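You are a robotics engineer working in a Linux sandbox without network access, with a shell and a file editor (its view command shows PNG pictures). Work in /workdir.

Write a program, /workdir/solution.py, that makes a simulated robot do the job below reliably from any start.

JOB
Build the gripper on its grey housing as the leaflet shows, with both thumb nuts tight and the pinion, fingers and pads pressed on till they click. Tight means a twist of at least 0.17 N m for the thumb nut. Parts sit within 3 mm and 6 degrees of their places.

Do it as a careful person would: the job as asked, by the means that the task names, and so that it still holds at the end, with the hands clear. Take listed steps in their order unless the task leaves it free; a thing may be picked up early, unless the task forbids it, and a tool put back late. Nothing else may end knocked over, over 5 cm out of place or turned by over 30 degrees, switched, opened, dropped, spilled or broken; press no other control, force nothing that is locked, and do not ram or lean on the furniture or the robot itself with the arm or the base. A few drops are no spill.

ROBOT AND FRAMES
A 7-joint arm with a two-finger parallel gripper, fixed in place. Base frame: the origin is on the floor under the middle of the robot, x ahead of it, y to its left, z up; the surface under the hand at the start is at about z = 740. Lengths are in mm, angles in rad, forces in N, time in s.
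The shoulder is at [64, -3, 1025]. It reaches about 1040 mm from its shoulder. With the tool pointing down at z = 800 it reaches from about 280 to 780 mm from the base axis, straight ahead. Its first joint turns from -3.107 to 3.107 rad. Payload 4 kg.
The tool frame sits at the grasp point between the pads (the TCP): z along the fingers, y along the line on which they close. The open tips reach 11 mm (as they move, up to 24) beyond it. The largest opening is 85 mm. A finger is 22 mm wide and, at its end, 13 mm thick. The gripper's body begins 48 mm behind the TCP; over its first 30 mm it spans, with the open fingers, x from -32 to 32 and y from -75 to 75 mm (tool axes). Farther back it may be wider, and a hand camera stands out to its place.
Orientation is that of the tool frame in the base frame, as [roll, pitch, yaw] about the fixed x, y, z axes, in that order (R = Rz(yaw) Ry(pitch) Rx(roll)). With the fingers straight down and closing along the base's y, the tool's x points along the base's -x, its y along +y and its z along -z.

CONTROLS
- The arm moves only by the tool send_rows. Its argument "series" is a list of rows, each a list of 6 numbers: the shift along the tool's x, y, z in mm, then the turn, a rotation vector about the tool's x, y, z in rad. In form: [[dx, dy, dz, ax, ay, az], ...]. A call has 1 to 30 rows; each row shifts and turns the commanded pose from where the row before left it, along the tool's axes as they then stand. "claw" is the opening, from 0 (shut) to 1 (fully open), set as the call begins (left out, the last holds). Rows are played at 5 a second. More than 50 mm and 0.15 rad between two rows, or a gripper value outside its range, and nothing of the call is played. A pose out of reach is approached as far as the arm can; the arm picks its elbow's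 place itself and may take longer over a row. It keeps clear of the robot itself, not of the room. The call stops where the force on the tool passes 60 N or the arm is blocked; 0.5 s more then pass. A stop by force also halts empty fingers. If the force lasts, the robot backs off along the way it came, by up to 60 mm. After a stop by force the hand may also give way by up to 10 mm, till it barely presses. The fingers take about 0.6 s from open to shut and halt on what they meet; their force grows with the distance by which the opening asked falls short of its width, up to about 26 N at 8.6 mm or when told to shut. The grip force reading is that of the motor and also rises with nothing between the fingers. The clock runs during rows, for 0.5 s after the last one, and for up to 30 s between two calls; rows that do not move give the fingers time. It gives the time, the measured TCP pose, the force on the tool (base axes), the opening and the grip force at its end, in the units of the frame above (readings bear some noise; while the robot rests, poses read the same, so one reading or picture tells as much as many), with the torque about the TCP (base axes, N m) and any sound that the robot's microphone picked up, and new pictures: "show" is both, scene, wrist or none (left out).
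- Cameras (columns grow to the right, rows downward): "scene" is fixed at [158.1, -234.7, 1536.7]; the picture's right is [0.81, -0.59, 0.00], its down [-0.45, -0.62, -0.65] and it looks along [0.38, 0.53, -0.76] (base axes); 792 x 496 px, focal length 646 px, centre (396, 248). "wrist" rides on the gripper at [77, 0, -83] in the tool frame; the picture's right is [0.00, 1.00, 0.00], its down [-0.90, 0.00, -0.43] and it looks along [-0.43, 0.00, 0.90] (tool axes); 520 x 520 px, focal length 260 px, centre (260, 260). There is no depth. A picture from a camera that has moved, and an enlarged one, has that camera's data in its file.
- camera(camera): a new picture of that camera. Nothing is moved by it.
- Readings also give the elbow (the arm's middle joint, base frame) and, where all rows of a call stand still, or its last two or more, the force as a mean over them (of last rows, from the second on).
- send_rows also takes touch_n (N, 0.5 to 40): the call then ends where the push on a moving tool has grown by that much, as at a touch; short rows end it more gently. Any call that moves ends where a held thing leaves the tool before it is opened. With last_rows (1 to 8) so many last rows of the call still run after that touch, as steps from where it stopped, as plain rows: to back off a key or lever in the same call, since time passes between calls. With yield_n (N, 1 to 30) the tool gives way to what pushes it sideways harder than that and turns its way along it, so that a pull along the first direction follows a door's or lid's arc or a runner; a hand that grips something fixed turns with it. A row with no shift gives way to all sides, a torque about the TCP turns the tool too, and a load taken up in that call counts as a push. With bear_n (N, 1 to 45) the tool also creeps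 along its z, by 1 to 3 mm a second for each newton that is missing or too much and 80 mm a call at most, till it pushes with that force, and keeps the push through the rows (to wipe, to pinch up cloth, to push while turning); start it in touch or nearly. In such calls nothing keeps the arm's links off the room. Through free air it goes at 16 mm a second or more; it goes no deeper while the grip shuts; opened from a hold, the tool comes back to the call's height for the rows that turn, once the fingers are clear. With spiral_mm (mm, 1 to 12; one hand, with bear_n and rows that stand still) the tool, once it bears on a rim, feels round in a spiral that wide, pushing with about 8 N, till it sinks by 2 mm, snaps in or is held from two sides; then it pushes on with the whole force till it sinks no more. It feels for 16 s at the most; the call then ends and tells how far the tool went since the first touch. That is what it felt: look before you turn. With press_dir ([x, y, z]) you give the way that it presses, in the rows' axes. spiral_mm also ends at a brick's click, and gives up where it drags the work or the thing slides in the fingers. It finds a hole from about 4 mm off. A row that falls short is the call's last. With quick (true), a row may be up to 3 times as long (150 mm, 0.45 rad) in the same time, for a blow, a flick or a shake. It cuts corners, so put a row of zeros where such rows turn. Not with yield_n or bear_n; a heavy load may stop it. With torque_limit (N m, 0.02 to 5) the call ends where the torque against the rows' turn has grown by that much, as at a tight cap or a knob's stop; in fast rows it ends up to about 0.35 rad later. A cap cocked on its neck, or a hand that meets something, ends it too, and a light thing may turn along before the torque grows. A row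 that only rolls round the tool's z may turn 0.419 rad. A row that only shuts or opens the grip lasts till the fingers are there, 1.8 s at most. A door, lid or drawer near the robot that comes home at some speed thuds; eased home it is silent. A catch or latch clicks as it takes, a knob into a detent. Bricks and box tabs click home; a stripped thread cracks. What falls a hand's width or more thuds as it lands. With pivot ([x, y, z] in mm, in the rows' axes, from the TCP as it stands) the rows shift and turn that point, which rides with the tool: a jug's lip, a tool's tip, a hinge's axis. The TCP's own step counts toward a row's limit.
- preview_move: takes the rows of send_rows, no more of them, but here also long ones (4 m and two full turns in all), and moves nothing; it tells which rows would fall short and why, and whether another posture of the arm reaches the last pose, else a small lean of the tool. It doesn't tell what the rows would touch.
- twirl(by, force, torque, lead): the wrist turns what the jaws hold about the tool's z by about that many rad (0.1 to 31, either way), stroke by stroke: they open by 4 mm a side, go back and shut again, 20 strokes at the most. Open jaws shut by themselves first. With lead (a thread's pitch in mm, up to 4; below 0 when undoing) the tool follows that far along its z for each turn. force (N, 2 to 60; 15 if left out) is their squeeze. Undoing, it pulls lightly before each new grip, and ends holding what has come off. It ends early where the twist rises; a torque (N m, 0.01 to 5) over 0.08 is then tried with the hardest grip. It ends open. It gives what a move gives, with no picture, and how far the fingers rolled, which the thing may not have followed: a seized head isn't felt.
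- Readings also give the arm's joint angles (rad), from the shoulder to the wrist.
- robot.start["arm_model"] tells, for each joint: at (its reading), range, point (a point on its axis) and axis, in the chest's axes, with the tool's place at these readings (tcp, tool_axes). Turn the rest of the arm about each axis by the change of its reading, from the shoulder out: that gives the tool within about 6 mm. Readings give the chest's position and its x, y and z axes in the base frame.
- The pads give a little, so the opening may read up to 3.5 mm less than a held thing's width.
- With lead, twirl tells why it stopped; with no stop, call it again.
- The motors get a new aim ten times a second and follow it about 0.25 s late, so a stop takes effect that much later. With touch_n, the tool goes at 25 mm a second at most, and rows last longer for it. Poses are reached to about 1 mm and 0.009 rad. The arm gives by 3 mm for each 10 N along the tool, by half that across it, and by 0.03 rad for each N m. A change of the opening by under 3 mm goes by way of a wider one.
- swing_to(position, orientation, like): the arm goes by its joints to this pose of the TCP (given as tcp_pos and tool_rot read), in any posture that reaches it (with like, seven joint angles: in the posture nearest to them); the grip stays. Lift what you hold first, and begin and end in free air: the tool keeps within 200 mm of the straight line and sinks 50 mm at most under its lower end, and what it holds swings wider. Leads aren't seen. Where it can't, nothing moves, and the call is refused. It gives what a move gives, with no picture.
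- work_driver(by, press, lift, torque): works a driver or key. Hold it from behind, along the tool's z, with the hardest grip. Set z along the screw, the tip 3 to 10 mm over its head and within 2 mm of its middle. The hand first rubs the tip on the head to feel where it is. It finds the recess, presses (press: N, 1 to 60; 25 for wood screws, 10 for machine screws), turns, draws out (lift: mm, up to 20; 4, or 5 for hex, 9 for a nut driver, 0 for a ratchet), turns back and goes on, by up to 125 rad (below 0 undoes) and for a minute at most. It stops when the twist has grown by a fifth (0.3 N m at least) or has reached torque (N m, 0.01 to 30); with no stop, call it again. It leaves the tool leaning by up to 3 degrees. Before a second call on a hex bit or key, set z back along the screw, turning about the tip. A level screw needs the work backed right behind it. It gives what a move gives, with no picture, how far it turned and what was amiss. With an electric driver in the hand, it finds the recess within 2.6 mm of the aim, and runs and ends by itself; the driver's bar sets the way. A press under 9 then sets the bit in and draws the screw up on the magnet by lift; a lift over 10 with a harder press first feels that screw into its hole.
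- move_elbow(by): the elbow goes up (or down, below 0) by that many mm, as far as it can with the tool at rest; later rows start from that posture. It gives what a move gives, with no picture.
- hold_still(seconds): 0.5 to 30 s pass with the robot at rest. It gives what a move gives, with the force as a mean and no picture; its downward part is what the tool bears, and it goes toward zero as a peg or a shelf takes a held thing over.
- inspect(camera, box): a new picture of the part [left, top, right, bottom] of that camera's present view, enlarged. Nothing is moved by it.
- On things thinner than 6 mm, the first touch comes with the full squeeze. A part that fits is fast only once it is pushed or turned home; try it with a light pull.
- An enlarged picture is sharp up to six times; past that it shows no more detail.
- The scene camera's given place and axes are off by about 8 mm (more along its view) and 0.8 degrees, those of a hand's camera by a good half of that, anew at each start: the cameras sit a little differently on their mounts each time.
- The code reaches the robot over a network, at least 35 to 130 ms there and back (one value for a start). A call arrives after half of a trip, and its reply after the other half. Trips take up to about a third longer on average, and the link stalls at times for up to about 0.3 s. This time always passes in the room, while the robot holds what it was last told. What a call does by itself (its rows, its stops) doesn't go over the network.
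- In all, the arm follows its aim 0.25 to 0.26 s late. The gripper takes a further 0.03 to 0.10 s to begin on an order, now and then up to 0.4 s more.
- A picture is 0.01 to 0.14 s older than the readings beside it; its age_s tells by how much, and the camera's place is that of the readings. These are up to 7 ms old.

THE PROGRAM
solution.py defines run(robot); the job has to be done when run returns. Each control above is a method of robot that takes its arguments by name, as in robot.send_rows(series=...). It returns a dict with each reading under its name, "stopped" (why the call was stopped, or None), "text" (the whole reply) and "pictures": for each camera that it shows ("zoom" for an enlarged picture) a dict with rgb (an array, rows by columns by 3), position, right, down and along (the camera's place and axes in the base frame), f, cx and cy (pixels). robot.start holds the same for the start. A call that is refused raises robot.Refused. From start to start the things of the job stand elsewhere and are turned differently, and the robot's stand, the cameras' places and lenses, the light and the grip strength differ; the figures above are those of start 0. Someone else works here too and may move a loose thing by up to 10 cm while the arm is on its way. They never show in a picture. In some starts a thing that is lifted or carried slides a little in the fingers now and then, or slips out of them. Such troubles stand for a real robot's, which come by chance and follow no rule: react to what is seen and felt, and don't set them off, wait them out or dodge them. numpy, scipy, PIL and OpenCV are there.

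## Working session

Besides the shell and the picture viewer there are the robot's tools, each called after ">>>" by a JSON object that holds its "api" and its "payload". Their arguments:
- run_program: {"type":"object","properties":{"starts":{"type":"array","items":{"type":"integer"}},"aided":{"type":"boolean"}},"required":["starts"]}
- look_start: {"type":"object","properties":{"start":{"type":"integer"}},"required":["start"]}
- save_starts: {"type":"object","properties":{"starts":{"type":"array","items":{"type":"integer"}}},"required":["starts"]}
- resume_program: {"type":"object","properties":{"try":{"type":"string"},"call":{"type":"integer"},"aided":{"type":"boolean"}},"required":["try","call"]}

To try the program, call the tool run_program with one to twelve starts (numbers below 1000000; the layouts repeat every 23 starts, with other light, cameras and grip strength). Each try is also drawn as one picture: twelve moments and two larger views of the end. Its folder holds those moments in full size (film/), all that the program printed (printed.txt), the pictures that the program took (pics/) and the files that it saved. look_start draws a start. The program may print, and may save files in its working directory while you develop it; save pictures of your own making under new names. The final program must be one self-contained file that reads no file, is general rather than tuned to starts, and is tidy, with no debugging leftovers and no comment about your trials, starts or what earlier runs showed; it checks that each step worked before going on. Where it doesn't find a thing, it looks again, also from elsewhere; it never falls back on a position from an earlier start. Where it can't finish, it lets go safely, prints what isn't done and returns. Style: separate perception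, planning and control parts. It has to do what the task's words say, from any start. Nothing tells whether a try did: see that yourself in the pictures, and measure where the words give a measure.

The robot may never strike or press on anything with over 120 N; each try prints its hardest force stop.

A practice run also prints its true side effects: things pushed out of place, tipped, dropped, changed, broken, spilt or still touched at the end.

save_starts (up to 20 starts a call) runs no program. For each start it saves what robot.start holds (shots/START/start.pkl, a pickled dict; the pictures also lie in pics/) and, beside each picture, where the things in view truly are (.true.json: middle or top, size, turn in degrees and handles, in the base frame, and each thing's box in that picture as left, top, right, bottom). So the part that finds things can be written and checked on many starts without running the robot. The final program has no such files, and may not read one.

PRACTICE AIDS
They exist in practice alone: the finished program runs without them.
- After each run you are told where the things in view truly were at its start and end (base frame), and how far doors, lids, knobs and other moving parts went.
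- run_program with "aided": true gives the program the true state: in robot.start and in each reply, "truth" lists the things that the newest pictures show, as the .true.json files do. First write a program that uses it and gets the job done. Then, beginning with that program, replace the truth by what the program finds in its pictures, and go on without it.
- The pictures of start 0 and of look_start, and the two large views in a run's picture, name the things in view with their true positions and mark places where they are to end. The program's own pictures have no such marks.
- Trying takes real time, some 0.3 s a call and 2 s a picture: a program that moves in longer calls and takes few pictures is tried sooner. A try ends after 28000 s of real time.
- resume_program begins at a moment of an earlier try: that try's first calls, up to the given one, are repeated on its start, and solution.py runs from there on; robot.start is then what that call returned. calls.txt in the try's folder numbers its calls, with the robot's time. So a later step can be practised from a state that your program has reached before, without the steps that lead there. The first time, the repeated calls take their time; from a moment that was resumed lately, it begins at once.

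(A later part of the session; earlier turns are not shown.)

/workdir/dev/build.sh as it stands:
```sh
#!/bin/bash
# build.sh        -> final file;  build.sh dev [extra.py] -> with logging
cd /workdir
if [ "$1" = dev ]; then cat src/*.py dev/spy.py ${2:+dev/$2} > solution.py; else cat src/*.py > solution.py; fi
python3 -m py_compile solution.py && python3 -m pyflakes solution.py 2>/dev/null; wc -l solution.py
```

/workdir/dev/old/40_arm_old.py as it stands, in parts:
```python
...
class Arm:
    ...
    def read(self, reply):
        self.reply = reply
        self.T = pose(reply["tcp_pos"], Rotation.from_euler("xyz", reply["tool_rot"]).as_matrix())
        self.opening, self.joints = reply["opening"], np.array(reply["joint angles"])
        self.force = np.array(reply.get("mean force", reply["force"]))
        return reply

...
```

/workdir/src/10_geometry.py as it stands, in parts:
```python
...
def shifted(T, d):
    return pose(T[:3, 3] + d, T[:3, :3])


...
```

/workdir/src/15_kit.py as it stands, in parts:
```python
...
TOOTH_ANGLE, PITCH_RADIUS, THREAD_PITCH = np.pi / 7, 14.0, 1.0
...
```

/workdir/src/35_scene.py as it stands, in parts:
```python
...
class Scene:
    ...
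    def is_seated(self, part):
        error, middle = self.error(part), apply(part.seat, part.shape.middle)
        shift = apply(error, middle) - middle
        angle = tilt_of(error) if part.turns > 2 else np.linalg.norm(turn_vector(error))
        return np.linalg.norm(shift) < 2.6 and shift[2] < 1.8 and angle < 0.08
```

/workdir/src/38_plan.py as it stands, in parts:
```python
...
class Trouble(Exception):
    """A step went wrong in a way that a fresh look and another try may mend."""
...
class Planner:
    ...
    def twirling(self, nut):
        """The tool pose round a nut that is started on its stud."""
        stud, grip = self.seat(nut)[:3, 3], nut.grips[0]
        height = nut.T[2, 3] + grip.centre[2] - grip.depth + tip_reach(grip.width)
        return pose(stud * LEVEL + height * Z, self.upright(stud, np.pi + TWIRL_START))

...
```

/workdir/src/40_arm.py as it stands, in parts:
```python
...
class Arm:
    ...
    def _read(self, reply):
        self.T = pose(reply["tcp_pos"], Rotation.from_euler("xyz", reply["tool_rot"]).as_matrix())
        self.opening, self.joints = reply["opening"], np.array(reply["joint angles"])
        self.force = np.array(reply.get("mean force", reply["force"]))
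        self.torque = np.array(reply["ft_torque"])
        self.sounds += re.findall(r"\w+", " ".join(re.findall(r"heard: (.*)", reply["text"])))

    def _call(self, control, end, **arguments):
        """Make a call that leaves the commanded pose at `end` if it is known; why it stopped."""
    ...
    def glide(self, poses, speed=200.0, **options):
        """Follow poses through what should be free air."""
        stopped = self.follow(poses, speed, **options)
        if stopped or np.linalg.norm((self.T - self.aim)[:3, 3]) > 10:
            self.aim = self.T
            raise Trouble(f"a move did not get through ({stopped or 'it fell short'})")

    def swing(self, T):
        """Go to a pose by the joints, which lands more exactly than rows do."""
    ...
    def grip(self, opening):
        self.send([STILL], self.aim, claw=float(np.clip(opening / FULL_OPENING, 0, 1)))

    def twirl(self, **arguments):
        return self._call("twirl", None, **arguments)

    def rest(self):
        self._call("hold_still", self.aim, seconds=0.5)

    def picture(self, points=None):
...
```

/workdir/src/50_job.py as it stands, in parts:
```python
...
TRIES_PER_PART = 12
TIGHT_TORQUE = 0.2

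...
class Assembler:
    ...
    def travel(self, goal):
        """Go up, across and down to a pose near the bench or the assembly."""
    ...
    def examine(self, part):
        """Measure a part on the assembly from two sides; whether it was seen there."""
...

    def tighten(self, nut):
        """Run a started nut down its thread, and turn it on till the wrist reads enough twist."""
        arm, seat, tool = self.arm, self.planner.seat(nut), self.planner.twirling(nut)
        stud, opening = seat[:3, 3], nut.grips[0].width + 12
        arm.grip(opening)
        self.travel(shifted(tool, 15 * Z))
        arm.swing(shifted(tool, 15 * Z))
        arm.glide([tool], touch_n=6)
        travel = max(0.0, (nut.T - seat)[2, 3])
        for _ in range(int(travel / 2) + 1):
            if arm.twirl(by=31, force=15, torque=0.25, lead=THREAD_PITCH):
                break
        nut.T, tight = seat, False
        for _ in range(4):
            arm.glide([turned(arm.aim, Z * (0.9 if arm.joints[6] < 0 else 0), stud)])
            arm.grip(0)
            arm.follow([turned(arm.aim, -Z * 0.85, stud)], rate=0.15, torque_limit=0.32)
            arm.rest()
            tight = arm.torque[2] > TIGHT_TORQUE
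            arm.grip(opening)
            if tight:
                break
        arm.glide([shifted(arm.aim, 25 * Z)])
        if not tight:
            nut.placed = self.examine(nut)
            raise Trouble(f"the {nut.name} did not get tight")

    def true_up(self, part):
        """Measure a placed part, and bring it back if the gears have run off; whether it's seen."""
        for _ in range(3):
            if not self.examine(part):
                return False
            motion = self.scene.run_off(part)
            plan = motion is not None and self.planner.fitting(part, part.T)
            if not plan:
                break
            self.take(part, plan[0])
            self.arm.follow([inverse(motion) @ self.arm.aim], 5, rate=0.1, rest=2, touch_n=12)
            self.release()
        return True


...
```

```bash
cd /workdir; ls runs/019_start3 | grep -v "^d0\|^state"; ls runs/019_start3/film; ls start0 start0/pics; grep -n "^== thumb" runs/019_start3/printed.txt; awk '/^== thumb/{c++} c>=1 && c<=3' runs/019_start3/printed.txt | cut -c1-200 | head -90; nproc
```

```text
calls.txt
film
film.png
pics
printed.txt
solution.py
views.pkl
00_0s.png
01_51s.png
02_89s.png
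03_134s.png
04_197s.png
05_285s.png
06_554s.png
07_781s.png
08_1095s.png
09_1291s.png
10_1512s.png
11_1718s.png
start0:
pics

start0/pics:
000_scene.json
000_scene.png
000_wrist.json
000_wrist.png
182:== thumb nut at the blue end (call 174, t=315, cpu 23)
206:== thumb nut at the blue end (call 195, t=351, cpu 24)
243:== thumb nut at the blue end (call 231, t=582, cpu 24)
277:== thumb nut at the blue end (call 264, t=685, cpu 25)
311:== thumb nut at the blue end (call 297, t=752, cpu 25)
328:== thumb nut at the red end (call 314, t=798, cpu 25)
353:== thumb nut at the red end (call 336, t=835, cpu 26)
390:== thumb nut at the red end (call 372, t=1060, cpu 26)
424:== thumb nut at the red end (call 405, t=1135, cpu 27)
458:== thumb nut at the red end (call 438, t=1211, cpu 27)
492:== thumb nut at the red end (call 471, t=1292, cpu 27)
526:== thumb nut at the red end (call 504, t=1375, cpu 28)
== thumb nut at the blue end (call 174, t=315, cpu 23)
    #175 swing  t=321 p=[615.4, 91.4, 935.4] F=[0.2, 0.0, -0.1] M=0.0 o=66.4 j3=-0.01 j7=0.01
  looked 0.1s unsure: ['thumb nut at the red end']
  fitting 0.0s (24.6, 38.6, 22, 0.0)
    #177 send_1 claw=0.454 t=322 p=[615.4, 91.6, 935.6] F=[-0.15, -0.05, -0.19] M=0.0 o=38.5 j3=-0.00 j7=0.01
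    #178 swing  t=323 p=[641.0, 100.0, 873.1] F=[-0.2, -0.5, -0.9] M=-0.01 o=38.5 j3=-0.01 j7=0.02
    #179 send_3 touch_n=8 t=327 p=[640.2, 99.8, 788.6] F=[0.2, -0.3, 0.1] M=-0.02 o=38.5 j3=-0.01 j7=0.03
  confirm thumb nut at the blue end 0.77/0.81/1.00 ([0.7, -0.2, 0.0], [0.0, 0.0, 0.001]) d041_confirm_thumb_nut_a
    #181 swing  t=328 p=[641.0, 99.1, 788.8] F=[-0.3, -0.3, -0.4] M=0.01 o=38.5 j3=-0.01 j7=0.03
    #182 send_6 touch_n=5 t=330 p=[641.2, 100.3, 767.1] F=[-0.4, -0.1, 0.9] M=0.01 o=38.5 j3=-0.01 j7=0.03
    #183 send_1 claw=0 t=331 p=[641.2, 100.2, 767.1] F=[0.02, -0.06, 0.29] M=0.01 o=24.6 j3=-0.01 j7=0.03
    #184 send_2  t=332 p=[640.3, 99.3, 792.0] F=[-0.2, -0.2, -0.3] M=-0.04 o=24.6 j3=-0.01 j7=0.03
    #185 send_18  t=336 p=[520.6, 189.8, 878.5] F=[0.4, 0.3, 0.1] M=0.01 o=24.6 j3=-0.41 j7=1.06
    #186 swing  t=338 p=[521.6, 190.0, 878.8] F=[-0.4, -0.3, -1.0] M=0.0 o=24.6 j3=0.00 j7=1.31
    #187 send_1 touch_n=8 t=339 p=[521.7, 190.0, 866.4] F=[0.2, -0.1, 0.4] M=0.03 o=24.6 j3=-0.00 j7=1.31
  inhand thumb nut at the blue end [('0.84/0.81/1.00', [-0.04, 0.04, -0.04], [0.0, 0.0, 0.0]), ('0.89/0.82/1.00', [-1.21, 0.02, 0.81], [0.0, -0.052, 0.0])] d042_hand_thumb_nut_a
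    #189 swing  t=340 p=[522.0, 190.4, 859.2] F=[-0.6, 0.4, -0.8] M=-0.02 o=24.6 j3=-0.00 j7=1.31
    #190 send_6 touch_n=3 t=341 p=[522.0, 190.1, 855.7] F=[0.5, -0.3, -0.1] M=-0.04 o=24.6 j3=-0.00 j7=1.31 stopped in row 3: TOUCH; th
    #191 send_22 bear_n=4 t=346 p=[522.1, 190.0, 854.9] F=[1.1, -0.9, 3.5] M=-0.03 o=24.6 j3=0.73 j7=-1.21
    #192 send_5  t=348 p=[522.1, 190.0, 854.9] F=[0.79, -0.23, -2.43] M=0.01 o=24.6 j3=0.73 j7=-1.21
    #193 send_3  t=349 p=[522.2, 190.0, 854.9] F=[-0.4, -0.4, 2.3] M=-0.01 o=24.6 j3=0.73 j7=-1.21
  insert True ([-0.02, -0.26, 5.64], [0.005, 0.011, -2.999]) []
    #194 send_1 claw=0.384 t=350 p=[522.1, 190.0, 853.6] F=[0.35, 0.11, 0.47] M=0.0 o=32.9 j3=0.73 j7=-1.21
    #195 send_2  t=351 p=[522.4, 190.1, 879.6] F=[0.5, 0.0, 0.0] M=-0.03 o=32.9 j3=0.75 j7=-1.24
== thumb nut at the blue end (call 195, t=351, cpu 24)
    #196 send_1 claw=0.431 t=351 p=[522.4, 190.1, 879.4] F=[-0.02, -0.08, -0.15] M=0.02 o=36.9 j3=0.75 j7=-1.24
    #197 send_1  t=352 p=[521.4, 189.3, 891.1] F=[-1.0, -1.1, 0.4] M=0.01 o=36.9 j3=0.76 j7=-1.25
    #198 swing  t=360 p=[521.9, 189.9, 893.6] F=[-0.6, 0.3, -0.6] M=-0.03 o=36.9 j3=0.00 j7=1.31
    #199 send_1 touch_n=8 t=362 p=[521.5, 189.0, 870.2] F=[0.0, 0.6, 0.0] M=0.0 o=36.9 j3=0.00 j7=1.30
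    #200 swing  t=363 p=[522.2, 189.9, 870.1] F=[-0.6, 0.4, 0.9] M=-0.03 o=36.9 j3=0.00 j7=1.30
    #201 send_1 touch_n=6 t=364 p=[521.4, 190.6, 853.8] F=[0.6, -0.4, 0.0] M=-0.01 o=36.9 j3=-0.00 j7=1.30
    #202 twirl by=31 force=15 torque=0.25 lead=1 t=428 p=[522.3, 189.9, 852.6] F=[0.11, -0.1, 0.02] M=0.0 o=38.2 j3=0.90 j7=-3.01 fingers rolled: 17.453 strokes: 6
    #203 twirl by=31 force=15 torque=0.25 lead=1 t=498 p=[521.4, 190.3, 850.3] F=[0.04, 0.02, -0.13] M=0.03 o=38.2 j3=0.87 j7=-3.05 fingers rolled: 15.708 strokes: 6
    #204 twirl by=31 force=15 torque=0.25 lead=1 t=525 p=[521.8, 190.7, 850.4] F=[0.14, 0.04, -0.18] M=0.01 o=38.2 j3=0.47 j7=-1.77 fingers rolled: 2.443 strokes: 3 stopped: the twist at the wrist ros
    #205 send_7  t=527 p=[520.9, 190.0, 850.8] F=[0.5, -0.6, 0.9] M=0.02 o=38.2 j3=0.23 j7=-1.02
    #206 send_1 claw=0 t=528 p=[521.3, 190.5, 850.9] F=[1.18, 0.55, 0.07] M=-0.02 o=24.8 j3=0.23 j7=-1.02
    #207 send_29 torque_limit=0.32 t=535 p=[521.9, 190.0, 850.8] F=[1.6, 1.2, 0.4] M=0.08 o=23.9 j3=0.46 j7=-1.72
    #208 hold_ seconds=0.5 t=536 p=[521.9, 189.9, 850.8] F=[2.39, 1.75, 0.03] M=0.03 o=23.9 j3=0.46 j7=-1.72
    #209 send_1 claw=0.431 t=537 p=[521.1, 189.5, 850.3] F=[0.42, 0.17, -0.14] M=0.02 o=37.1 j3=0.46 j7=-1.72
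    #210 send_7  t=539 p=[521.1, 190.3, 850.0] F=[-0.2, -0.2, 0.9] M=-0.01 o=37.1 j3=0.21 j7=-0.98
    #211 send_1 claw=0 t=540 p=[521.3, 190.6, 850.1] F=[0.4, 0.5, 0.32] M=-0.03 o=25.0 j3=0.21 j7=-0.98
    #212 send_29 torque_limit=0.32 t=544 p=[521.6, 190.8, 850.2] F=[0.7, 0.9, -0.7] M=-0.01 o=23.9 j3=0.31 j7=-1.27 stopped in row 13: the torque grew by the amount asked; the commanded pose 
    #213 hold_ seconds=0.5 t=545 p=[521.6, 190.8, 850.2] F=[0.16, 0.33, 0.85] M=0.1 o=23.9 j3=0.30 j7=-1.26
    #214 send_1 claw=0.431 t=546 p=[521.5, 190.7, 850.1] F=[-0.16, -0.01, -0.18] M=0.0 o=37.3 j3=0.30 j7=-1.26
    #215 send_7  t=548 p=[521.2, 190.7, 850.3] F=[0.0, -1.0, 0.0] M=-0.01 o=37.3 j3=0.06 j7=-0.52
    #216 send_1 claw=0 t=549 p=[521.1, 190.1, 851.4] F=[-0.82, -0.89, 0.7] M=0.03 o=24.9 j3=0.06 j7=-0.52
    #217 send_29 torque_limit=0.32 t=552 p=[520.8, 190.4, 850.9] F=[-0.3, -0.3, 0.9] M=0.01 o=24.0 j3=0.14 j7=-0.75 stopped in row 11: the torque grew by the amount asked; the commanded pose 
    #218 hold_ seconds=0.5 t=554 p=[520.8, 190.4, 850.9] F=[-0.29, 0.17, 0.27] M=0.09 o=24.0 j3=0.14 j7=-0.75
    #219 send_1 claw=0.431 t=555 p=[520.8, 190.4, 850.9] F=[-0.07, -0.04, 0.06] M=0.0 o=37.3 j3=0.14 j7=-0.76
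    #220 send_7  t=556 p=[521.6, 189.2, 851.0] F=[1.2, 0.2, 0.4] M=0.02 o=37.3 j3=-0.11 j7=-0.01
    #221 send_1 claw=0 t=558 p=[521.6, 189.6, 851.0] F=[0.25, -0.1, 0.15] M=-0.03 o=24.7 j3=-0.11 j7=-0.01
    #222 send_29 torque_limit=0.32 t=565 p=[521.4, 189.9, 851.1] F=[-1.5, 2.3, 0.8] M=0.03 o=24.2 j3=0.12 j7=-0.71
    #223 hold_ seconds=0.5 t=566 p=[521.4, 189.9, 851.1] F=[-1.5, 2.3, 0.05] M=0.05 o=24.2 j3=0.12 j7=-0.71
    #224 send_1 claw=0.431 t=567 p=[522.0, 189.1, 850.9] F=[-0.49, 0.66, 0.06] M=-0.02 o=37.2 j3=0.12 j7=-0.71
    #225 send_1  t=568 p=[521.0, 189.3, 876.3] F=[0.4, -0.3, -0.2] M=0.01 o=37.2 j3=0.13 j7=-0.71
    #226 send_1  t=568 p=[521.5, 189.3, 888.1] F=[0.0, -0.2, -0.7] M=0.01 o=37.2 j3=0.13 j7=-0.72
    #227 swing  t=572 p=[513.7, 197.0, 914.8] F=[-0.4, 0.5, 0.1] M=-0.01 o=37.2 j3=0.03 j7=-1.57
    #229 swing  t=582 p=[529.2, 183.3, 915.3] F=[0.3, 0.0, -0.2] M=0.0 o=37.2 j3=-0.04 j7=1.57
  onseat thumb nut at the blue end 0.86/0.89/1.00 views=2 off [0.07, 0.25, 0.92] [0.0, -0.0, 0.0] d043_seat_thumb_nut_a
Trouble: the thumb nut at the blue end did not get tight.
    #231 send_1  t=582 p=[529.2, 183.4, 915.3] F=[0.01, -0.15, 0.24] M=0.01 o=37.2 j3=-0.04 j7=1.57
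== thumb nut at the blue end (call 231, t=582, cpu 24)
    #232 send_1 claw=0.431 t=583 p=[529.2, 183.4, 915.3] F=[-0.16, 0.03, 0.07] M=-0.05 o=37.2 j3=-0.04 j7=1.57
    #233 swing  t=585 p=[522.1, 190.1, 889.0] F=[0.4, -0.2, 0.2] M=0.0 o=37.2 j3=-0.00 j7=1.30
    #234 send_1 touch_n=8 t=586 p=[520.4, 189.7, 863.7] F=[0.0, 0.5, -0.2] M=0.0 o=37.2 j3=-0.01 j7=1.30
    #235 swing  t=587 p=[522.2, 189.9, 865.4] F=[0.4, -0.6, -0.1] M=-0.02 o=37.2 j3=-0.01 j7=1.30
    #236 send_1 touch_n=6 t=588 p=[521.5, 190.6, 850.1] F=[-0.6, -0.8, 0.4] M=0.0 o=37.2 j3=-0.01 j7=1.30
    #237 twirl by=31 force=15 torque=0.25 lead=1 t=627 p=[522.1, 189.9, 851.3] F=[-0.3, -0.04, 0.0] M=-0.01 o=38.6 j3=0.43 j7=-0.62 fingers rolled: 5.131 strokes: 5 stopped: the twist at the wrist ros
    #238 send_7  t=629 p=[522.4, 190.4, 851.3] F=[1.4, 0.3, 0.6] M=0.01 o=38.6 j3=0.18 j7=0.11
    #239 send_1 claw=0 t=630 p=[522.5, 190.1, 851.4] F=[-0.2, -0.39, -0.14] M=-0.09 o=24.7 j3=0.18 j7=0.11
    #240 send_29 torque_limit=0.32 t=633 p=[522.6, 190.0, 851.4] F=[1.0, -1.2, 0.4] M=-0.01 o=23.9 j3=0.25 j7=-0.12 stopped in row 10: the torque grew by the amount asked; the commanded pose 
    #241 hold_ seconds=0.5 t=634 p=[522.6, 190.0, 851.5] F=[-0.01, -0.08, 0.27] M=0.17 o=23.9 j3=0.25 j7=-0.11
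    #242 send_1 claw=0.431 t=635 p=[522.6, 190.0, 851.4] F=[0.22, -0.14, -0.07] M=0.04 o=37.1 j3=0.25 j7=-0.11
    #243 send_7  t=637 p=[522.6, 190.6, 850.5] F=[-0.5, 1.1, 0.9] M=-0.01 o=37.1 j3=-0.01 j7=0.62
    #244 send_1 claw=0 t=638 p=[522.3, 190.7, 851.2] F=[-0.46, -0.29, 0.12] M=0.01 o=24.9 j3=-0.01 j7=0.62
    #245 send_29 torque_limit=0.32 t=646 p=[522.3, 190.3, 851.3] F=[1.9, -1.3, -1.0] M=0.15 o=24.1 j3=0.21 j7=-0.09
    #246 hold_ seconds=0.5 t=647 p=[522.2, 190.4, 851.3] F=[1.88, -2.07, -0.31] M=0.05 o=24.1 j3=0.21 j7=-0.09
    #247 send_1 claw=0.431 t=648 p=[521.9, 190.7, 851.3] F=[0.63, 0.01, 0.1] M=-0.04 o=37.3 j3=0.21 j7=-0.09
    #248 send_7  t=650 p=[522.0, 191.1, 851.5] F=[0.4, 0.4, 0.3] M=0.0 o=37.3 j3=-0.02 j7=0.67
    #249 send_1 claw=0 t=651 p=[522.3, 190.6, 852.1] F=[1.31, -0.65, -0.04] M=0.05 o=24.8 j3=-0.02 j7=0.66
    #250 send_29 torque_limit=0.32 t=655 p=[523.1, 191.3, 852.0] F=[0.4, -0.3, 0.2] M=0.07 o=24.2 j3=0.07 j7=0.37 stopped in row 13: the torque grew by the amount asked; the commanded pose 
    #251 hold_ seconds=0.5 t=656 p=[523.1, 191.3, 852.0] F=[0.47, -0.93, 0.04] M=0.17 o=24.2 j3=0.07 j7=0.38
    #252 send_1 claw=0.431 t=657 p=[523.1, 191.3, 852.0] F=[-0.01, -0.12, -0.03] M=-0.01 o=37.0 j3=0.07 j7=0.38
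    #253 send_1  t=658 p=[523.1, 191.3, 852.1] F=[-0.2, -0.26, 0.39] M=0.01 o=37.0 j3=0.07 j7=0.38
    #254 send_1 claw=0 t=659 p=[523.1, 191.3, 852.1] F=[0.01, -0.28, 0.0] M=0.07 o=24.1 j3=0.07 j7=0.38
    #255 send_29 torque_limit=0.32 t=666 p=[523.9, 190.0, 852.1] F=[0.6, -0.8, 0.5] M=0.13 o=24.8 j3=0.29 j7=-0.33
    #256 hold_ seconds=0.5 t=667 p=[523.9, 190.0, 852.1] F=[0.47, -0.97, 0.41] M=0.04 o=24.8 j3=0.29 j7=-0.33
    #257 send_1 claw=0.431 t=668 p=[523.7, 190.4, 852.1] F=[0.28, -0.2, 0.31] M=-0.03 o=36.8 j3=0.29 j7=-0.33
    #258 send_1  t=669 p=[523.3, 190.8, 877.4] F=[1.3, -0.2, 1.0] M=-0.01 o=36.8 j3=0.30 j7=-0.35
    #259 send_1  t=670 p=[523.0, 191.0, 888.9] F=[0.1, -0.2, -0.2] M=0.03 o=36.8 j3=0.30 j7=-0.35
2
```

View /workdir/start0/pics/000_scene.png

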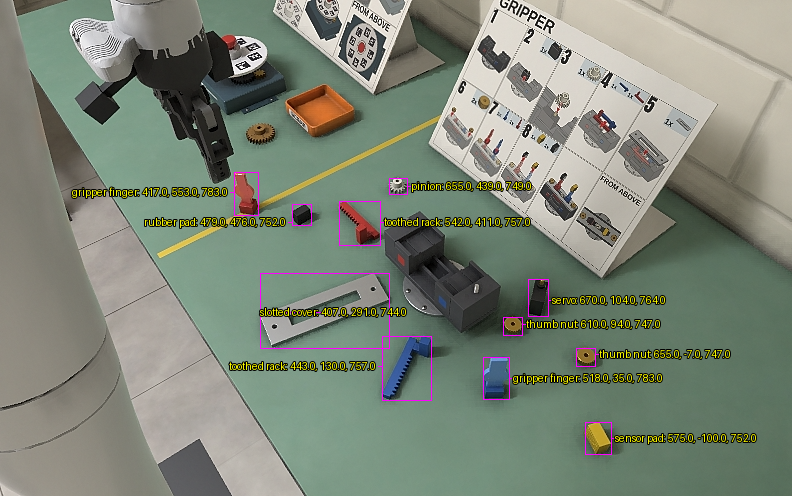

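```bash
cd /workdir; grep -hE "twirl|torque_limit|^== thumb" runs/019_start2/printed.txt runs/019_start3/printed.txt | sed -E 's/F=\[[^]]*\] //; s/the torque grew by.*/GREW/; s/by=31 force=15 torque=0.25 lead=1//' | cut -c1-190; grep -n "twirl" runs/019_start3/calls.txt | head -3
```

```text
== thumb nut at the blue end (call 162, t=307, cpu 19)
== thumb nut at the blue end (call 184, t=356, cpu 21)
    #191 twirl  t=433 p=[522.5, 40.0, 853.3] M=0.0 o=36.9 j3=0.99 j7=-2.94 fingers rolled: 17.453 strokes: 6
    #192 twirl  t=504 p=[522.3, 40.2, 852.0] M=-0.02 o=36.9 j3=0.96 j7=-2.96 fingers rolled: 15.708 strokes: 6
    #193 twirl  t=530 p=[522.1, 40.2, 851.7] M=-0.05 o=36.1 j3=0.54 j7=-1.64 fingers rolled: 2.443 strokes: 3 stopped: the twist at the wrist rose to the torque asked for
    #196 send_29 torque_limit=0.32 t=536 p=[522.0, 40.0, 851.3] M=-0.01 o=23.9 j3=0.38 j7=-1.16 stopped in row 12: GREW
    #201 send_29 torque_limit=0.32 t=544 p=[521.6, 40.1, 851.7] M=0.01 o=23.7 j3=0.21 j7=-0.65 stopped in row 11: GREW
    #206 send_29 torque_limit=0.32 t=552 p=[521.5, 40.0, 851.6] M=0.03 o=24.1 j3=0.03 j7=-0.13 stopped in row 11: GREW
    #211 send_29 torque_limit=0.32 t=560 p=[521.9, 39.7, 851.2] M=-0.01 o=23.9 j3=-0.14 j7=0.37 stopped in row 11: GREW
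== thumb nut at the blue end (call 220, t=579, cpu 21)
    #226 twirl  t=604 p=[521.7, 38.7, 852.2] M=0.02 o=37.2 j3=0.04 j7=1.12 fingers rolled: 0.192 strokes: 2 stopped: the twist at the wrist rose to the torque asked for
    #229 send_29 torque_limit=0.32 t=606 p=[521.7, 38.9, 852.3] M=0.09 o=24.1 j3=0.04 j7=1.10 stopped in row 3: GREW
    #234 send_29 torque_limit=0.32 t=611 p=[521.7, 39.1, 852.5] M=-0.01 o=24.0 j3=0.04 j7=1.09 stopped in row 2: GREW
    #239 send_29 torque_limit=0.32 t=616 p=[521.5, 38.8, 852.6] M=-0.02 o=23.9 j3=0.04 j7=1.08 stopped in row 3: GREW
    #244 send_29 torque_limit=0.32 t=620 p=[521.7, 39.3, 852.6] M=0.03 o=24.0 j3=0.04 j7=1.07 stopped in row 2: GREW
== thumb nut at the red end (call 252, t=636, cpu 21)
== thumb nut at the red end (call 273, t=674, cpu 22)
    #280 twirl  t=750 p=[522.1, 200.1, 851.5] M=-0.01 o=37.3 j3=0.89 j7=-3.03 fingers rolled: 17.453 strokes: 6
    #281 twirl  t=821 p=[521.6, 200.4, 850.1] M=0.01 o=36.0 j3=0.87 j7=-3.06 fingers rolled: 15.708 strokes: 6
    #282 twirl  t=848 p=[522.0, 200.2, 849.6] M=0.01 o=37.2 j3=0.64 j7=-2.30 fingers rolled: 2.985 strokes: 3 stopped: the twist at the wrist rose to the torque asked for
    #285 send_29 torque_limit=0.32 t=854 p=[521.8, 200.2, 849.5] M=0.04 o=24.1 j3=0.47 j7=-1.77 stopped in row 10: GREW
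    #290 send_29 torque_limit=0.32 t=862 p=[521.8, 200.3, 849.7] M=-0.03 o=23.9 j3=0.30 j7=-1.25 stopped in row 11: GREW
    #295 send_29 torque_limit=0.32 t=870 p=[523.3, 199.2, 849.5] M=0.02 o=24.1 j3=0.13 j7=-0.75 stopped in row 11: GREW
    #300 send_29 torque_limit=0.32 t=878 p=[523.2, 200.2, 850.1] M=0.04 o=24.1 j3=-0.04 j7=-0.23 stopped in row 10: GREW
== thumb nut at the red end (call 309, t=897, cpu 23)
    #315 twirl  t=914 p=[522.1, 200.4, 851.0] M=-0.01 o=37.0 j3=0.05 j7=1.07 fingers rolled: 0.209 strokes: 2 stopped: the twist at the wrist rose to the torque asked for
    #318 send_29 torque_limit=0.32 t=924 p=[522.9, 200.8, 851.0] M=0.22 o=24.6 j3=0.26 j7=0.36
    #323 send_29 torque_limit=0.32 t=932 p=[521.8, 199.9, 850.9] M=-0.01 o=24.0 j3=0.39 j7=0.01 stopped in row 16: GREW
    #328 send_29 torque_limit=0.32 t=937 p=[521.9, 199.9, 850.9] M=0.03 o=23.9 j3=0.40 j7=0.00 stopped in row 2: GREW
    #333 send_29 torque_limit=0.32 t=942 p=[521.8, 199.9, 851.0] M=-0.01 o=23.8 j3=0.40 j7=-0.02 stopped in row 3: GREW
== thumb nut at the red end (call 342, t=962, cpu 23)
    #348 twirl  t=979 p=[522.2, 200.4, 852.6] M=-0.02 o=38.1 j3=0.06 j7=1.04 fingers rolled: 0.035 strokes: 2 stopped: the twist at the wrist rose to the torque asked for
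    #351 send_29 torque_limit=0.32 t=982 p=[522.2, 200.6, 852.6] M=-0.02 o=24.0 j3=0.06 j7=1.03 stopped in row 2: GREW
    #356 send_29 torque_limit=0.32 t=987 p=[522.2, 200.8, 852.6] M=-0.01 o=24.0 j3=0.06 j7=1.02 stopped in row 3: GREW
    #361 send_29 torque_limit=0.32 t=998 p=[522.6, 200.4, 852.5] M=0.26 o=24.7 j3=0.27 j7=0.31
    #366 send_29 torque_limit=0.32 t=1007 p=[522.4, 199.9, 852.6] M=0.13 o=24.6 j3=0.41 j7=-0.07 stopped in row 17: GREW
== thumb nut at the red end (call 375, t=1027, cpu 23)
    #381 twirl  t=1045 p=[521.9, 200.3, 850.4] M=-0.04 o=37.9 j3=0.06 j7=1.03 fingers rolled: 0.297 strokes: 2 stopped: the twist at the wrist rose to the torque asked for
    #384 send_29 torque_limit=0.32 t=1055 p=[523.1, 200.5, 850.5] M=0.25 o=24.8 j3=0.27 j7=0.33
    #389 send_29 torque_limit=0.32 t=1065 p=[522.3, 200.2, 850.5] M=0.02 o=23.9 j3=0.41 j7=-0.07 stopped in row 17: GREW
    #394 send_29 torque_limit=0.32 t=1074 p=[522.3, 200.3, 851.1] M=-0.02 o=23.9 j3=0.22 j7=0.43 stopped in row 11: GREW
    #399 send_29 torque_limit=0.32 t=1078 p=[522.3, 200.2, 851.2] M=-0.03 o=24.0 j3=0.23 j7=0.42 stopped in row 3: GREW
== thumb nut at the blue end (call 174, t=315, cpu 23)
== thumb nut at the blue end (call 195, t=351, cpu 24)
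    #202 twirl  t=428 p=[522.3, 189.9, 852.6] M=0.0 o=38.2 j3=0.90 j7=-3.01 fingers rolled: 17.453 strokes: 6
    #203 twirl  t=498 p=[521.4, 190.3, 850.3] M=0.03 o=38.2 j3=0.87 j7=-3.05 fingers rolled: 15.708 strokes: 6
    #204 twirl  t=525 p=[521.8, 190.7, 850.4] M=0.01 o=38.2 j3=0.47 j7=-1.77 fingers rolled: 2.443 strokes: 3 stopped: the twist at the wrist rose to the torque asked for
    #207 send_29 torque_limit=0.32 t=535 p=[521.9, 190.0, 850.8] M=0.08 o=23.9 j3=0.46 j7=-1.72
    #212 send_29 torque_limit=0.32 t=544 p=[521.6, 190.8, 850.2] M=-0.01 o=23.9 j3=0.31 j7=-1.27 stopped in row 13: GREW
    #217 send_29 torque_limit=0.32 t=552 p=[520.8, 190.4, 850.9] M=0.01 o=24.0 j3=0.14 j7=-0.75 stopped in row 11: GREW
    #222 send_29 torque_limit=0.32 t=565 p=[521.4, 189.9, 851.1] M=0.03 o=24.2 j3=0.12 j7=-0.71
== thumb nut at the blue end (call 231, t=582, cpu 24)
    #237 twirl  t=627 p=[522.1, 189.9, 851.3] M=-0.01 o=38.6 j3=0.43 j7=-0.62 fingers rolled: 5.131 strokes: 5 stopped: the twist at the wrist rose to the torque asked for
    #240 send_29 torque_limit=0.32 t=633 p=[522.6, 190.0, 851.4] M=-0.01 o=23.9 j3=0.25 j7=-0.12 stopped in row 10: GREW
    #245 send_29 torque_limit=0.32 t=646 p=[522.3, 190.3, 851.3] M=0.15 o=24.1 j3=0.21 j7=-0.09
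    #250 send_29 torque_limit=0.32 t=655 p=[523.1, 191.3, 852.0] M=0.07 o=24.2 j3=0.07 j7=0.37 stopped in row 13: GREW
    #255 send_29 torque_limit=0.32 t=666 p=[523.9, 190.0, 852.1] M=0.13 o=24.8 j3=0.29 j7=-0.33
== thumb nut at the blue end (call 264, t=685, cpu 25)
    #270 twirl  t=703 p=[522.2, 190.6, 849.9] M=-0.02 o=38.3 j3=0.08 j7=0.99 fingers rolled: 0.314 strokes: 2 stopped: the twist at the wrist rose to the torque asked for
    #273 send_29 torque_limit=0.32 t=706 p=[522.2, 190.7, 849.9] M=0.03 o=24.5 j3=0.08 j7=0.98 stopped in row 3: GREW
    #278 send_29 torque_limit=0.32 t=716 p=[522.4, 190.4, 849.9] M=0.09 o=23.8 j3=0.24 j7=0.46 stopped in row 22: GREW
    #283 send_29 torque_limit=0.32 t=721 p=[522.5, 190.5, 850.0] M=0.1 o=23.7 j3=0.24 j7=0.45 stopped in row 2: GREW
    #288 send_29 torque_limit=0.32 t=733 p=[522.3, 190.2, 850.0] M=0.18 o=24.9 j3=0.45 j7=-0.25
== thumb nut at the blue end (call 297, t=752, cpu 25)
    #303 twirl  t=771 p=[522.0, 190.4, 850.5] M=0.07 o=38.1 j3=0.08 j7=0.97 fingers rolled: 0.367 strokes: 2 stopped: the twist at the wrist rose to the torque asked for
    #306 send_29 torque_limit=0.32 t=780 p=[522.0, 190.4, 850.5] M=0.17 o=24.6 j3=0.29 j7=0.26
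== thumb nut at the red end (call 314, t=798, cpu 25)
== thumb nut at the red end (call 336, t=835, cpu 26)
    #343 twirl  t=912 p=[522.0, 349.7, 853.2] M=0.02 o=38.0 j3=0.72 j7=-3.00 fingers rolled: 17.279 strokes: 6
    #344 twirl  t=983 p=[522.6, 350.6, 850.9] M=0.01 o=38.0 j3=0.66 j7=-2.88 fingers rolled: 15.533 strokes: 6
    #345 twirl  t=1010 p=[521.7, 349.8, 851.9] M=-0.01 o=38.0 j3=0.38 j7=-1.87 fingers rolled: 2.443 strokes: 3 stopped: the twist at the wrist rose to the torque asked for
    #348 send_29 torque_limit=0.32 t=1016 p=[521.4, 350.1, 851.8] M=0.02 o=24.0 j3=0.23 j7=-1.36 stopped in row 12: GREW
    #353 send_29 torque_limit=0.32 t=1025 p=[522.5, 349.7, 851.6] M=0.02 o=23.8 j3=0.07 j7=-0.83 stopped in row 11: GREW
    #358 send_29 torque_limit=0.32 t=1033 p=[522.9, 350.1, 851.2] M=0.06 o=24.0 j3=-0.09 j7=-0.29 stopped in row 11: GREW
    #363 send_29 torque_limit=0.32 t=1041 p=[523.1, 351.4, 850.6] M=-0.03 o=24.2 j3=-0.24 j7=0.24 stopped in row 11: GREW
== thumb nut at the red end (call 372, t=1060, cpu 26)
    #378 twirl  t=1086 p=[522.1, 350.3, 848.9] M=0.02 o=38.1 j3=0.03 j7=1.02 fingers rolled: 0.035 strokes: 2 stopped: the twist at the wrist rose to the torque asked for
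    #381 send_29 torque_limit=0.32 t=1095 p=[522.5, 350.2, 848.8] M=0.14 o=24.5 j3=0.23 j7=0.29
    #386 send_29 torque_limit=0.32 t=1104 p=[521.6, 349.9, 848.6] M=-0.01 o=24.1 j3=0.35 j7=-0.09 stopped in row 16: GREW
    #391 send_29 torque_limit=0.32 t=1112 p=[521.9, 350.0, 849.0] M=-0.06 o=23.8 j3=0.18 j7=0.43 stopped in row 11: GREW
    #396 send_29 torque_limit=0.32 t=1116 p=[521.9, 350.0, 849.0] M=0.04 o=24.3 j3=0.18 j7=0.42 stopped in row 3: GREW
== thumb nut at the red end (call 405, t=1135, cpu 27)
    #411 twirl  t=1161 p=[521.9, 350.5, 850.3] M=-0.03 o=37.9 j3=0.06 j7=0.98 fingers rolled: 0.297 strokes: 2 stopped: the twist at the wrist rose to the torque asked for
    #414 send_29 torque_limit=0.32 t=1164 p=[521.8, 350.6, 850.3] M=0.07 o=23.8 j3=0.06 j7=0.97 stopped in row 3: GREW
    #419 send_29 torque_limit=0.32 t=1175 p=[522.3, 350.4, 850.2] M=0.2 o=25.0 j3=0.25 j7=0.24
    #424 send_29 torque_limit=0.32 t=1184 p=[522.1, 350.0, 850.5] M=0.01 o=23.9 j3=0.37 j7=-0.13 stopped in row 16: GREW
    #429 send_29 torque_limit=0.32 t=1192 p=[522.0, 349.9, 850.3] M=0.01 o=24.1 j3=0.19 j7=0.40 stopped in row 11: GREW
== thumb nut at the red end (call 438, t=1211, cpu 27)
    #444 twirl  t=1237 p=[522.1, 349.9, 849.7] M=0.01 o=37.8 j3=0.05 j7=0.95 fingers rolled: 0.367 strokes: 2 stopped: the twist at the wrist rose to the torque asked for
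    #447 send_29 torque_limit=0.32 t=1246 p=[522.2, 350.1, 849.7] M=0.21 o=24.8 j3=0.24 j7=0.23
    #452 send_29 torque_limit=0.32 t=1254 p=[523.0, 350.2, 849.6] M=-0.01 o=24.2 j3=0.37 j7=-0.15 stopped in row 16: GREW
    #457 send_29 torque_limit=0.32 t=1263 p=[523.0, 351.1, 849.6] M=0.01 o=24.1 j3=0.19 j7=0.36 stopped in row 11: GREW
    #462 send_29 torque_limit=0.32 t=1273 p=[523.4, 350.5, 849.4] M=-0.04 o=23.8 j3=0.34 j7=-0.19 stopped in row 23: GREW
== thumb nut at the red end (call 471, t=1292, cpu 27)
    #477 twirl  t=1310 p=[522.0, 349.7, 849.9] M=-0.03 o=38.1 j3=0.08 j7=0.92 fingers rolled: 0.384 strokes: 2 stopped: the twist at the wrist rose to the torque asked for
    #480 send_29 torque_limit=0.32 t=1320 p=[522.0, 350.1, 849.9] M=0.17 o=25.1 j3=0.28 j7=0.19
    #485 send_29 torque_limit=0.32 t=1331 p=[522.4, 350.0, 849.9] M=-0.03 o=25.1 j3=0.50 j7=-0.54
    #490 send_29 torque_limit=0.32 t=1343 p=[522.4, 349.8, 850.4] M=0.1 o=25.0 j3=0.48 j7=-0.50
    #495 send_29 torque_limit=0.32 t=1356 p=[522.1, 350.1, 849.5] M=0.1 o=24.9 j3=0.48 j7=-0.44
== thumb nut at the red end (call 504, t=1375, cpu 28)
    #510 twirl  t=1396 p=[521.9, 350.2, 849.3] M=0.0 o=37.2 j3=-0.10 j7=1.42 fingers rolled: 0.785 strokes: 2 stopped: the twist at the wrist rose to the torque asked for
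    #513 send_29 torque_limit=0.32 t=1406 p=[521.8, 349.5, 849.3] M=0.22 o=24.7 j3=0.10 j7=0.69
    #518 send_29 torque_limit=0.32 t=1414 p=[521.8, 350.0, 849.5] M=0.08 o=24.0 j3=0.23 j7=0.31 stopped in row 16: GREW
    #523 send_29 torque_limit=0.32 t=1425 p=[522.2, 350.0, 849.4] M=0.21 o=24.8 j3=0.42 j7=-0.42
    #528 send_29 torque_limit=0.32 t=1432 p=[522.3, 350.3, 849.9] M=0.03 o=24.1 j3=0.22 j7=0.29 stopped in row 4: GREW
202:202 427.8 s twirl
203:203 498.4 s twirl
204:204 524.9 s twirl
```

```bash
cd /workdir; grep -l twirl runs/*/printed.txt; grep -h -A12 "twirl" runs/01[3-7]*/printed.txt | cut -c1-420 | grep -E "twirl|stopped|torque|rolled" | head -50
```

```text
runs/012_start17/printed.txt
runs/015_start17/printed.txt
runs/018_start2/printed.txt
runs/019_start2/printed.txt
runs/019_start3/printed.txt
  #6 twirl {'by': 2.5, 'force': 15, 'torque': 0.2, 'lead': 1.0} t=603.9 p=[571.7, 249.5, 848.4] F=[-0.13, -0.11, 0.04] o=38.1 fingers rolled: 0.035 strokes: 2 stopped: the twist at the wrist rose to the torque asked for
  #10 twirl {'by': 2.5, 'force': 15, 'torque': 0.25, 'lead': 1.0} t=618.8 p=[572.0, 250.2, 848.5] F=[0.13, 0.22, 0.05] o=37.1 fingers rolled: 0.192 strokes: 2 stopped: the twist at the wrist rose to the torque asked for
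  #14 twirl {'by': 2.5, 'force': 15, 'torque': 0.3, 'lead': 1.0} t=633.4 p=[572.3, 250.6, 847.3] F=[0.29, -0.17, -0.06] o=37.6 fingers rolled: 0.192 strokes: 2 stopped: the twist at the wrist rose to the torque asked for
  #18 twirl {'by': 2.5, 'force': 15, 'torque': 0.3, 'lead': 1.0} t=649.1 p=[572.0, 250.0, 848.6] F=[0.13, -0.08, 0.04] o=38.0 fingers rolled: 0.192 strokes: 2 stopped: the twist at the wrist rose to the torque asked for
  #22 twirl {'by': 2.5, 'force': 15, 'torque': 0.35, 'lead': 1.0} t=665.0 p=[572.1, 250.1, 848.6] F=[0.01, -0.01, 0.27] o=38.0 fingers rolled: 0.367 strokes: 2 stopped: the twist at the wrist rose to the torque asked for
  #26 twirl {'by': 2.5, 'force': 15, 'torque': 0.4, 'lead': 1.0} t=681.4 p=[572.1, 250.1, 846.6] F=[-0.03, -0.01, 0.08] o=37.8 fingers rolled: 0.367 strokes: 2 stopped: the twist at the wrist rose to the torque asked for
  #30 twirl {'by': 2.5, 'force': 15, 'torque': 0.5, 'lead': 1.0} t=694.9 p=[571.7, 250.0, 848.2] F=[0.3, 0.04, 0.11] o=37.5 fingers rolled: 2.496 strokes: 2
  #34 twirl {'by': 2.5, 'force': 15, 'torque': 0.7, 'lead': 1.0} t=713.2 p=[571.5, 250.6, 848.3] F=[0.12, 0.23, -0.07] o=37.7 fingers rolled: 2.496 strokes: 2
  #38 twirl {'by': 2.5, 'force': 15, 'torque': 1, 'lead': 1.0} t=731.6 p=[572.5, 249.5, 848.9] F=[-0.06, -0.21, -0.24] o=37.5 fingers rolled: 2.496 strokes: 2
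  #46 twirl {'by': 2.5, 'force': 60, 'torque': 0.25, 'lead': 1.0} t=758.9 p=[572.2, 90.1, 846.8] F=[-0.07, -0.32, 0.12] o=37.7 fingers rolled: 0.367 strokes: 2 stopped: the twist at the wrist rose to the torque asked for
  #50 twirl {'by': 2.5, 'force': 60, 'torque': 0.3, 'lead': 1.0} t=777.4 p=[571.8, 89.8, 847.7] F=[0.08, 0.15, -0.18] o=37.2 fingers rolled: 0.541 strokes: 2 stopped: the twist at the wrist rose to the torque asked for
  #54 twirl {'by': 2.5, 'force': 60, 'torque': 0.3, 'lead': 1.0} t=808.9 p=[570.8, 90.3, 848.2] F=[-0.11, -0.01, -0.04] o=36.8 fingers rolled: 2.496 strokes: 4
  #58 twirl {'by': 2.5, 'force': 60, 'torque': 0.35, 'lead': 1.0} t=835.1 p=[571.7, 89.9, 848.8] F=[-0.14, -0.24, 0.08] o=37.2 fingers rolled: 1.902 strokes: 3 stopped: the twist at the wrist rose to the torque asked for
  #62 twirl {'by': 2.5, 'force': 60, 'torque': 0.4, 'lead': 1.0} t=861.4 p=[572.4, 89.2, 848.5] F=[-0.31, 0.48, 0.1] o=36.4 fingers rolled: 2.496 strokes: 4
  #66 twirl {'by': 2.5, 'force': 60, 'torque': 0.5, 'lead': 1.0} t=880.1 p=[571.9, 90.3, 848.1] F=[-0.25, 0.1, -0.52] o=36.7 fingers rolled: 2.496 strokes: 2
  #70 twirl {'by': 2.5, 'force': 60, 'torque': 1, 'lead': 1.0} t=897.9 p=[572.2, 89.5, 848.1] F=[-0.05, -0.02, 0.04] o=36.1 fingers rolled: 2.496 strokes: 2
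```

```bash
cd /workdir; python3 - <<'E'
import re
p='src/50_job.py'; s=open(p).read()
a=s.index('    def tighten(self, nut):'); b=s.index('    def true_up(self, part):')
s=s[:a]+'''    def tighten(self, nut):
        """Run a started nut down its thread till the twist has twice risen well past the mark."""
        arm, seat, tool = self.arm, self.planner.seat(nut), self.planner.twirling(nut)
        arm.grip(nut.grips[0].width + 12)
        self.travel(shifted(tool, 15 * Z))
        arm.swing(shifted(tool, 15 * Z))
        arm.glide([tool], touch_n=6)
        left, rises = 2 * np.pi * max(0.0, (nut.T - seat)[2, 3]) / THREAD_PITCH, 0
        for _ in range(10):
            by = 1.5 if rises else np.clip(left + 6, 6, 31)
            rolled, stopped = arm.twirl(by, TIGHTENING_TORQUE)
            left, rises = left - rolled, rises + ("twist" in (stopped or ""))
            if rises == 2:
                break
        nut.T = seat
        arm.glide([shifted(arm.aim, 25 * Z)])
        if rises < 2:
            nut.placed = self.examine(nut)
            raise Trouble(f"the {nut.name} did not get tight")

'''+s[b:]
s=s.replace("TIGHT_TORQUE = 0.2","TIGHTENING_TORQUE = 0.26")
open(p,'w').write(s)
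p='src/40_arm.py'; s=open(p).read()
s=s.replace('''    def twirl(self, **arguments):
        return self._call("twirl", None, **arguments)

    def rest(self):
        self._call("hold_still", self.aim, seconds=0.5)
''','''    def twirl(self, by, torque):
        """Screw down what is between the fingers; how far they rolled, and why they stopped."""
        stopped = self._call("twirl", None, by=float(by), torque=torque, lead=THREAD_PITCH)
        return self.reply["fingers rolled"], stopped
''')
s=s.replace('''        self.torque = np.array(reply["ft_torque"])
''','''        self.reply = reply
''')
open(p,'w').write(s)
p='src/35_scene.py'; s=open(p).read()
s=s.replace("return np.linalg.norm(shift) < 2.6 and shift[2] < 1.8 and angle < 0.08","return np.hypot(*shift[:2]) < 2.4 and shift[2] < 2.8 and angle < 0.08")
open(p,'w').write(s)
E
grep -h -B1 -A3 "twirl" runs/012_start17/printed.txt | cut -c1-600 | head -20; grep -n "rolled" dev/*.py | head
```

```text
inhand nuton ([0.05, -0.11, 0.12], [0.0045, 0.0181, -0.0001]) 0.7560975609756098 0.7567567567567568 123
  #14 twirl {'by': 31, 'force': 15, 'torque': 0.25, 'lead': 1.0} t=261.3 p=[571.8, 90.1, 853.7] F=[-0.14, -0.08, -0.02] o=37.2 fingers rolled: 15.882 strokes: 6
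time_s: 261.3
tcp_pos: [571.8, 90.1, 853.7]
tool_rot: [-3.14, 0.01, 2.96]
--
([0.17, 0.22, 4.35], [0.0035, -0.0005, -0.0]) 0.8671875
  #16 twirl {'by': 31, 'force': 15, 'torque': 0.25, 'lead': 1.0} t=331.8 p=[572.2, 90.1, 851.7] F=[0.21, -0.07, 0.0] o=36.8 fingers rolled: 15.708 strokes: 6
time_s: 331.8
tcp_pos: [572.2, 90.1, 851.7]
tool_rot: [-3.135, 0.007, 2.946]
--
([0.23, 0.21, 2.32], [0.0018, -0.0062, -0.0]) 0.859375
  #18 twirl {'by': 31, 'force': 15, 'torque': 0.25, 'lead': 1.0} t=372.4 p=[572.2, 90.3, 850.8] F=[0.31, 0.25, -0.2] o=36.0 fingers rolled: 5.986 strokes: 4 stopped: the twist at the wrist rose to the torque asked for
time_s: 372.4
tcp_pos: [572.2, 90.3, 850.8]
tool_rot: [-3.131, 0.004, -2.747]
--
inhand nuton ([-0.4, -0.24, -0.15], [0.0033, 0.0451, 0.0001]) 0.8387096774193549 0.8266666666666667 124
  #36 twirl {'by': 31, 'force': 15, 'torque': 0.25, 'lead': 1.0} t=461.7 p=[572.1, 249.9, 854.4] F=[0.23, -0.18, 0.22] o=37.7 fingers rolled: 15.359 strokes: 6
```

```bash
cd /workdir; python3 - <<'E'
p='src/40_arm.py'; s=open(p).read()
s=s.replace('''        return self.reply["fingers rolled"], stopped
''','''        rolled = re.search(r"fingers rolled: (\\S+)", self.text)
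        return abs(float(rolled[1])) if rolled else by, stopped
''')
s=s.replace('''        self.reply = reply
''','''        self.text = reply["text"]
''')
s=s.replace('''re.findall(r"heard: (.*)", reply["text"])''','''re.findall(r"heard: (.*)", self.text)''')
open(p,'w').write(s)
E
dev/build.sh dev
```

```text
1826 solution.py
```

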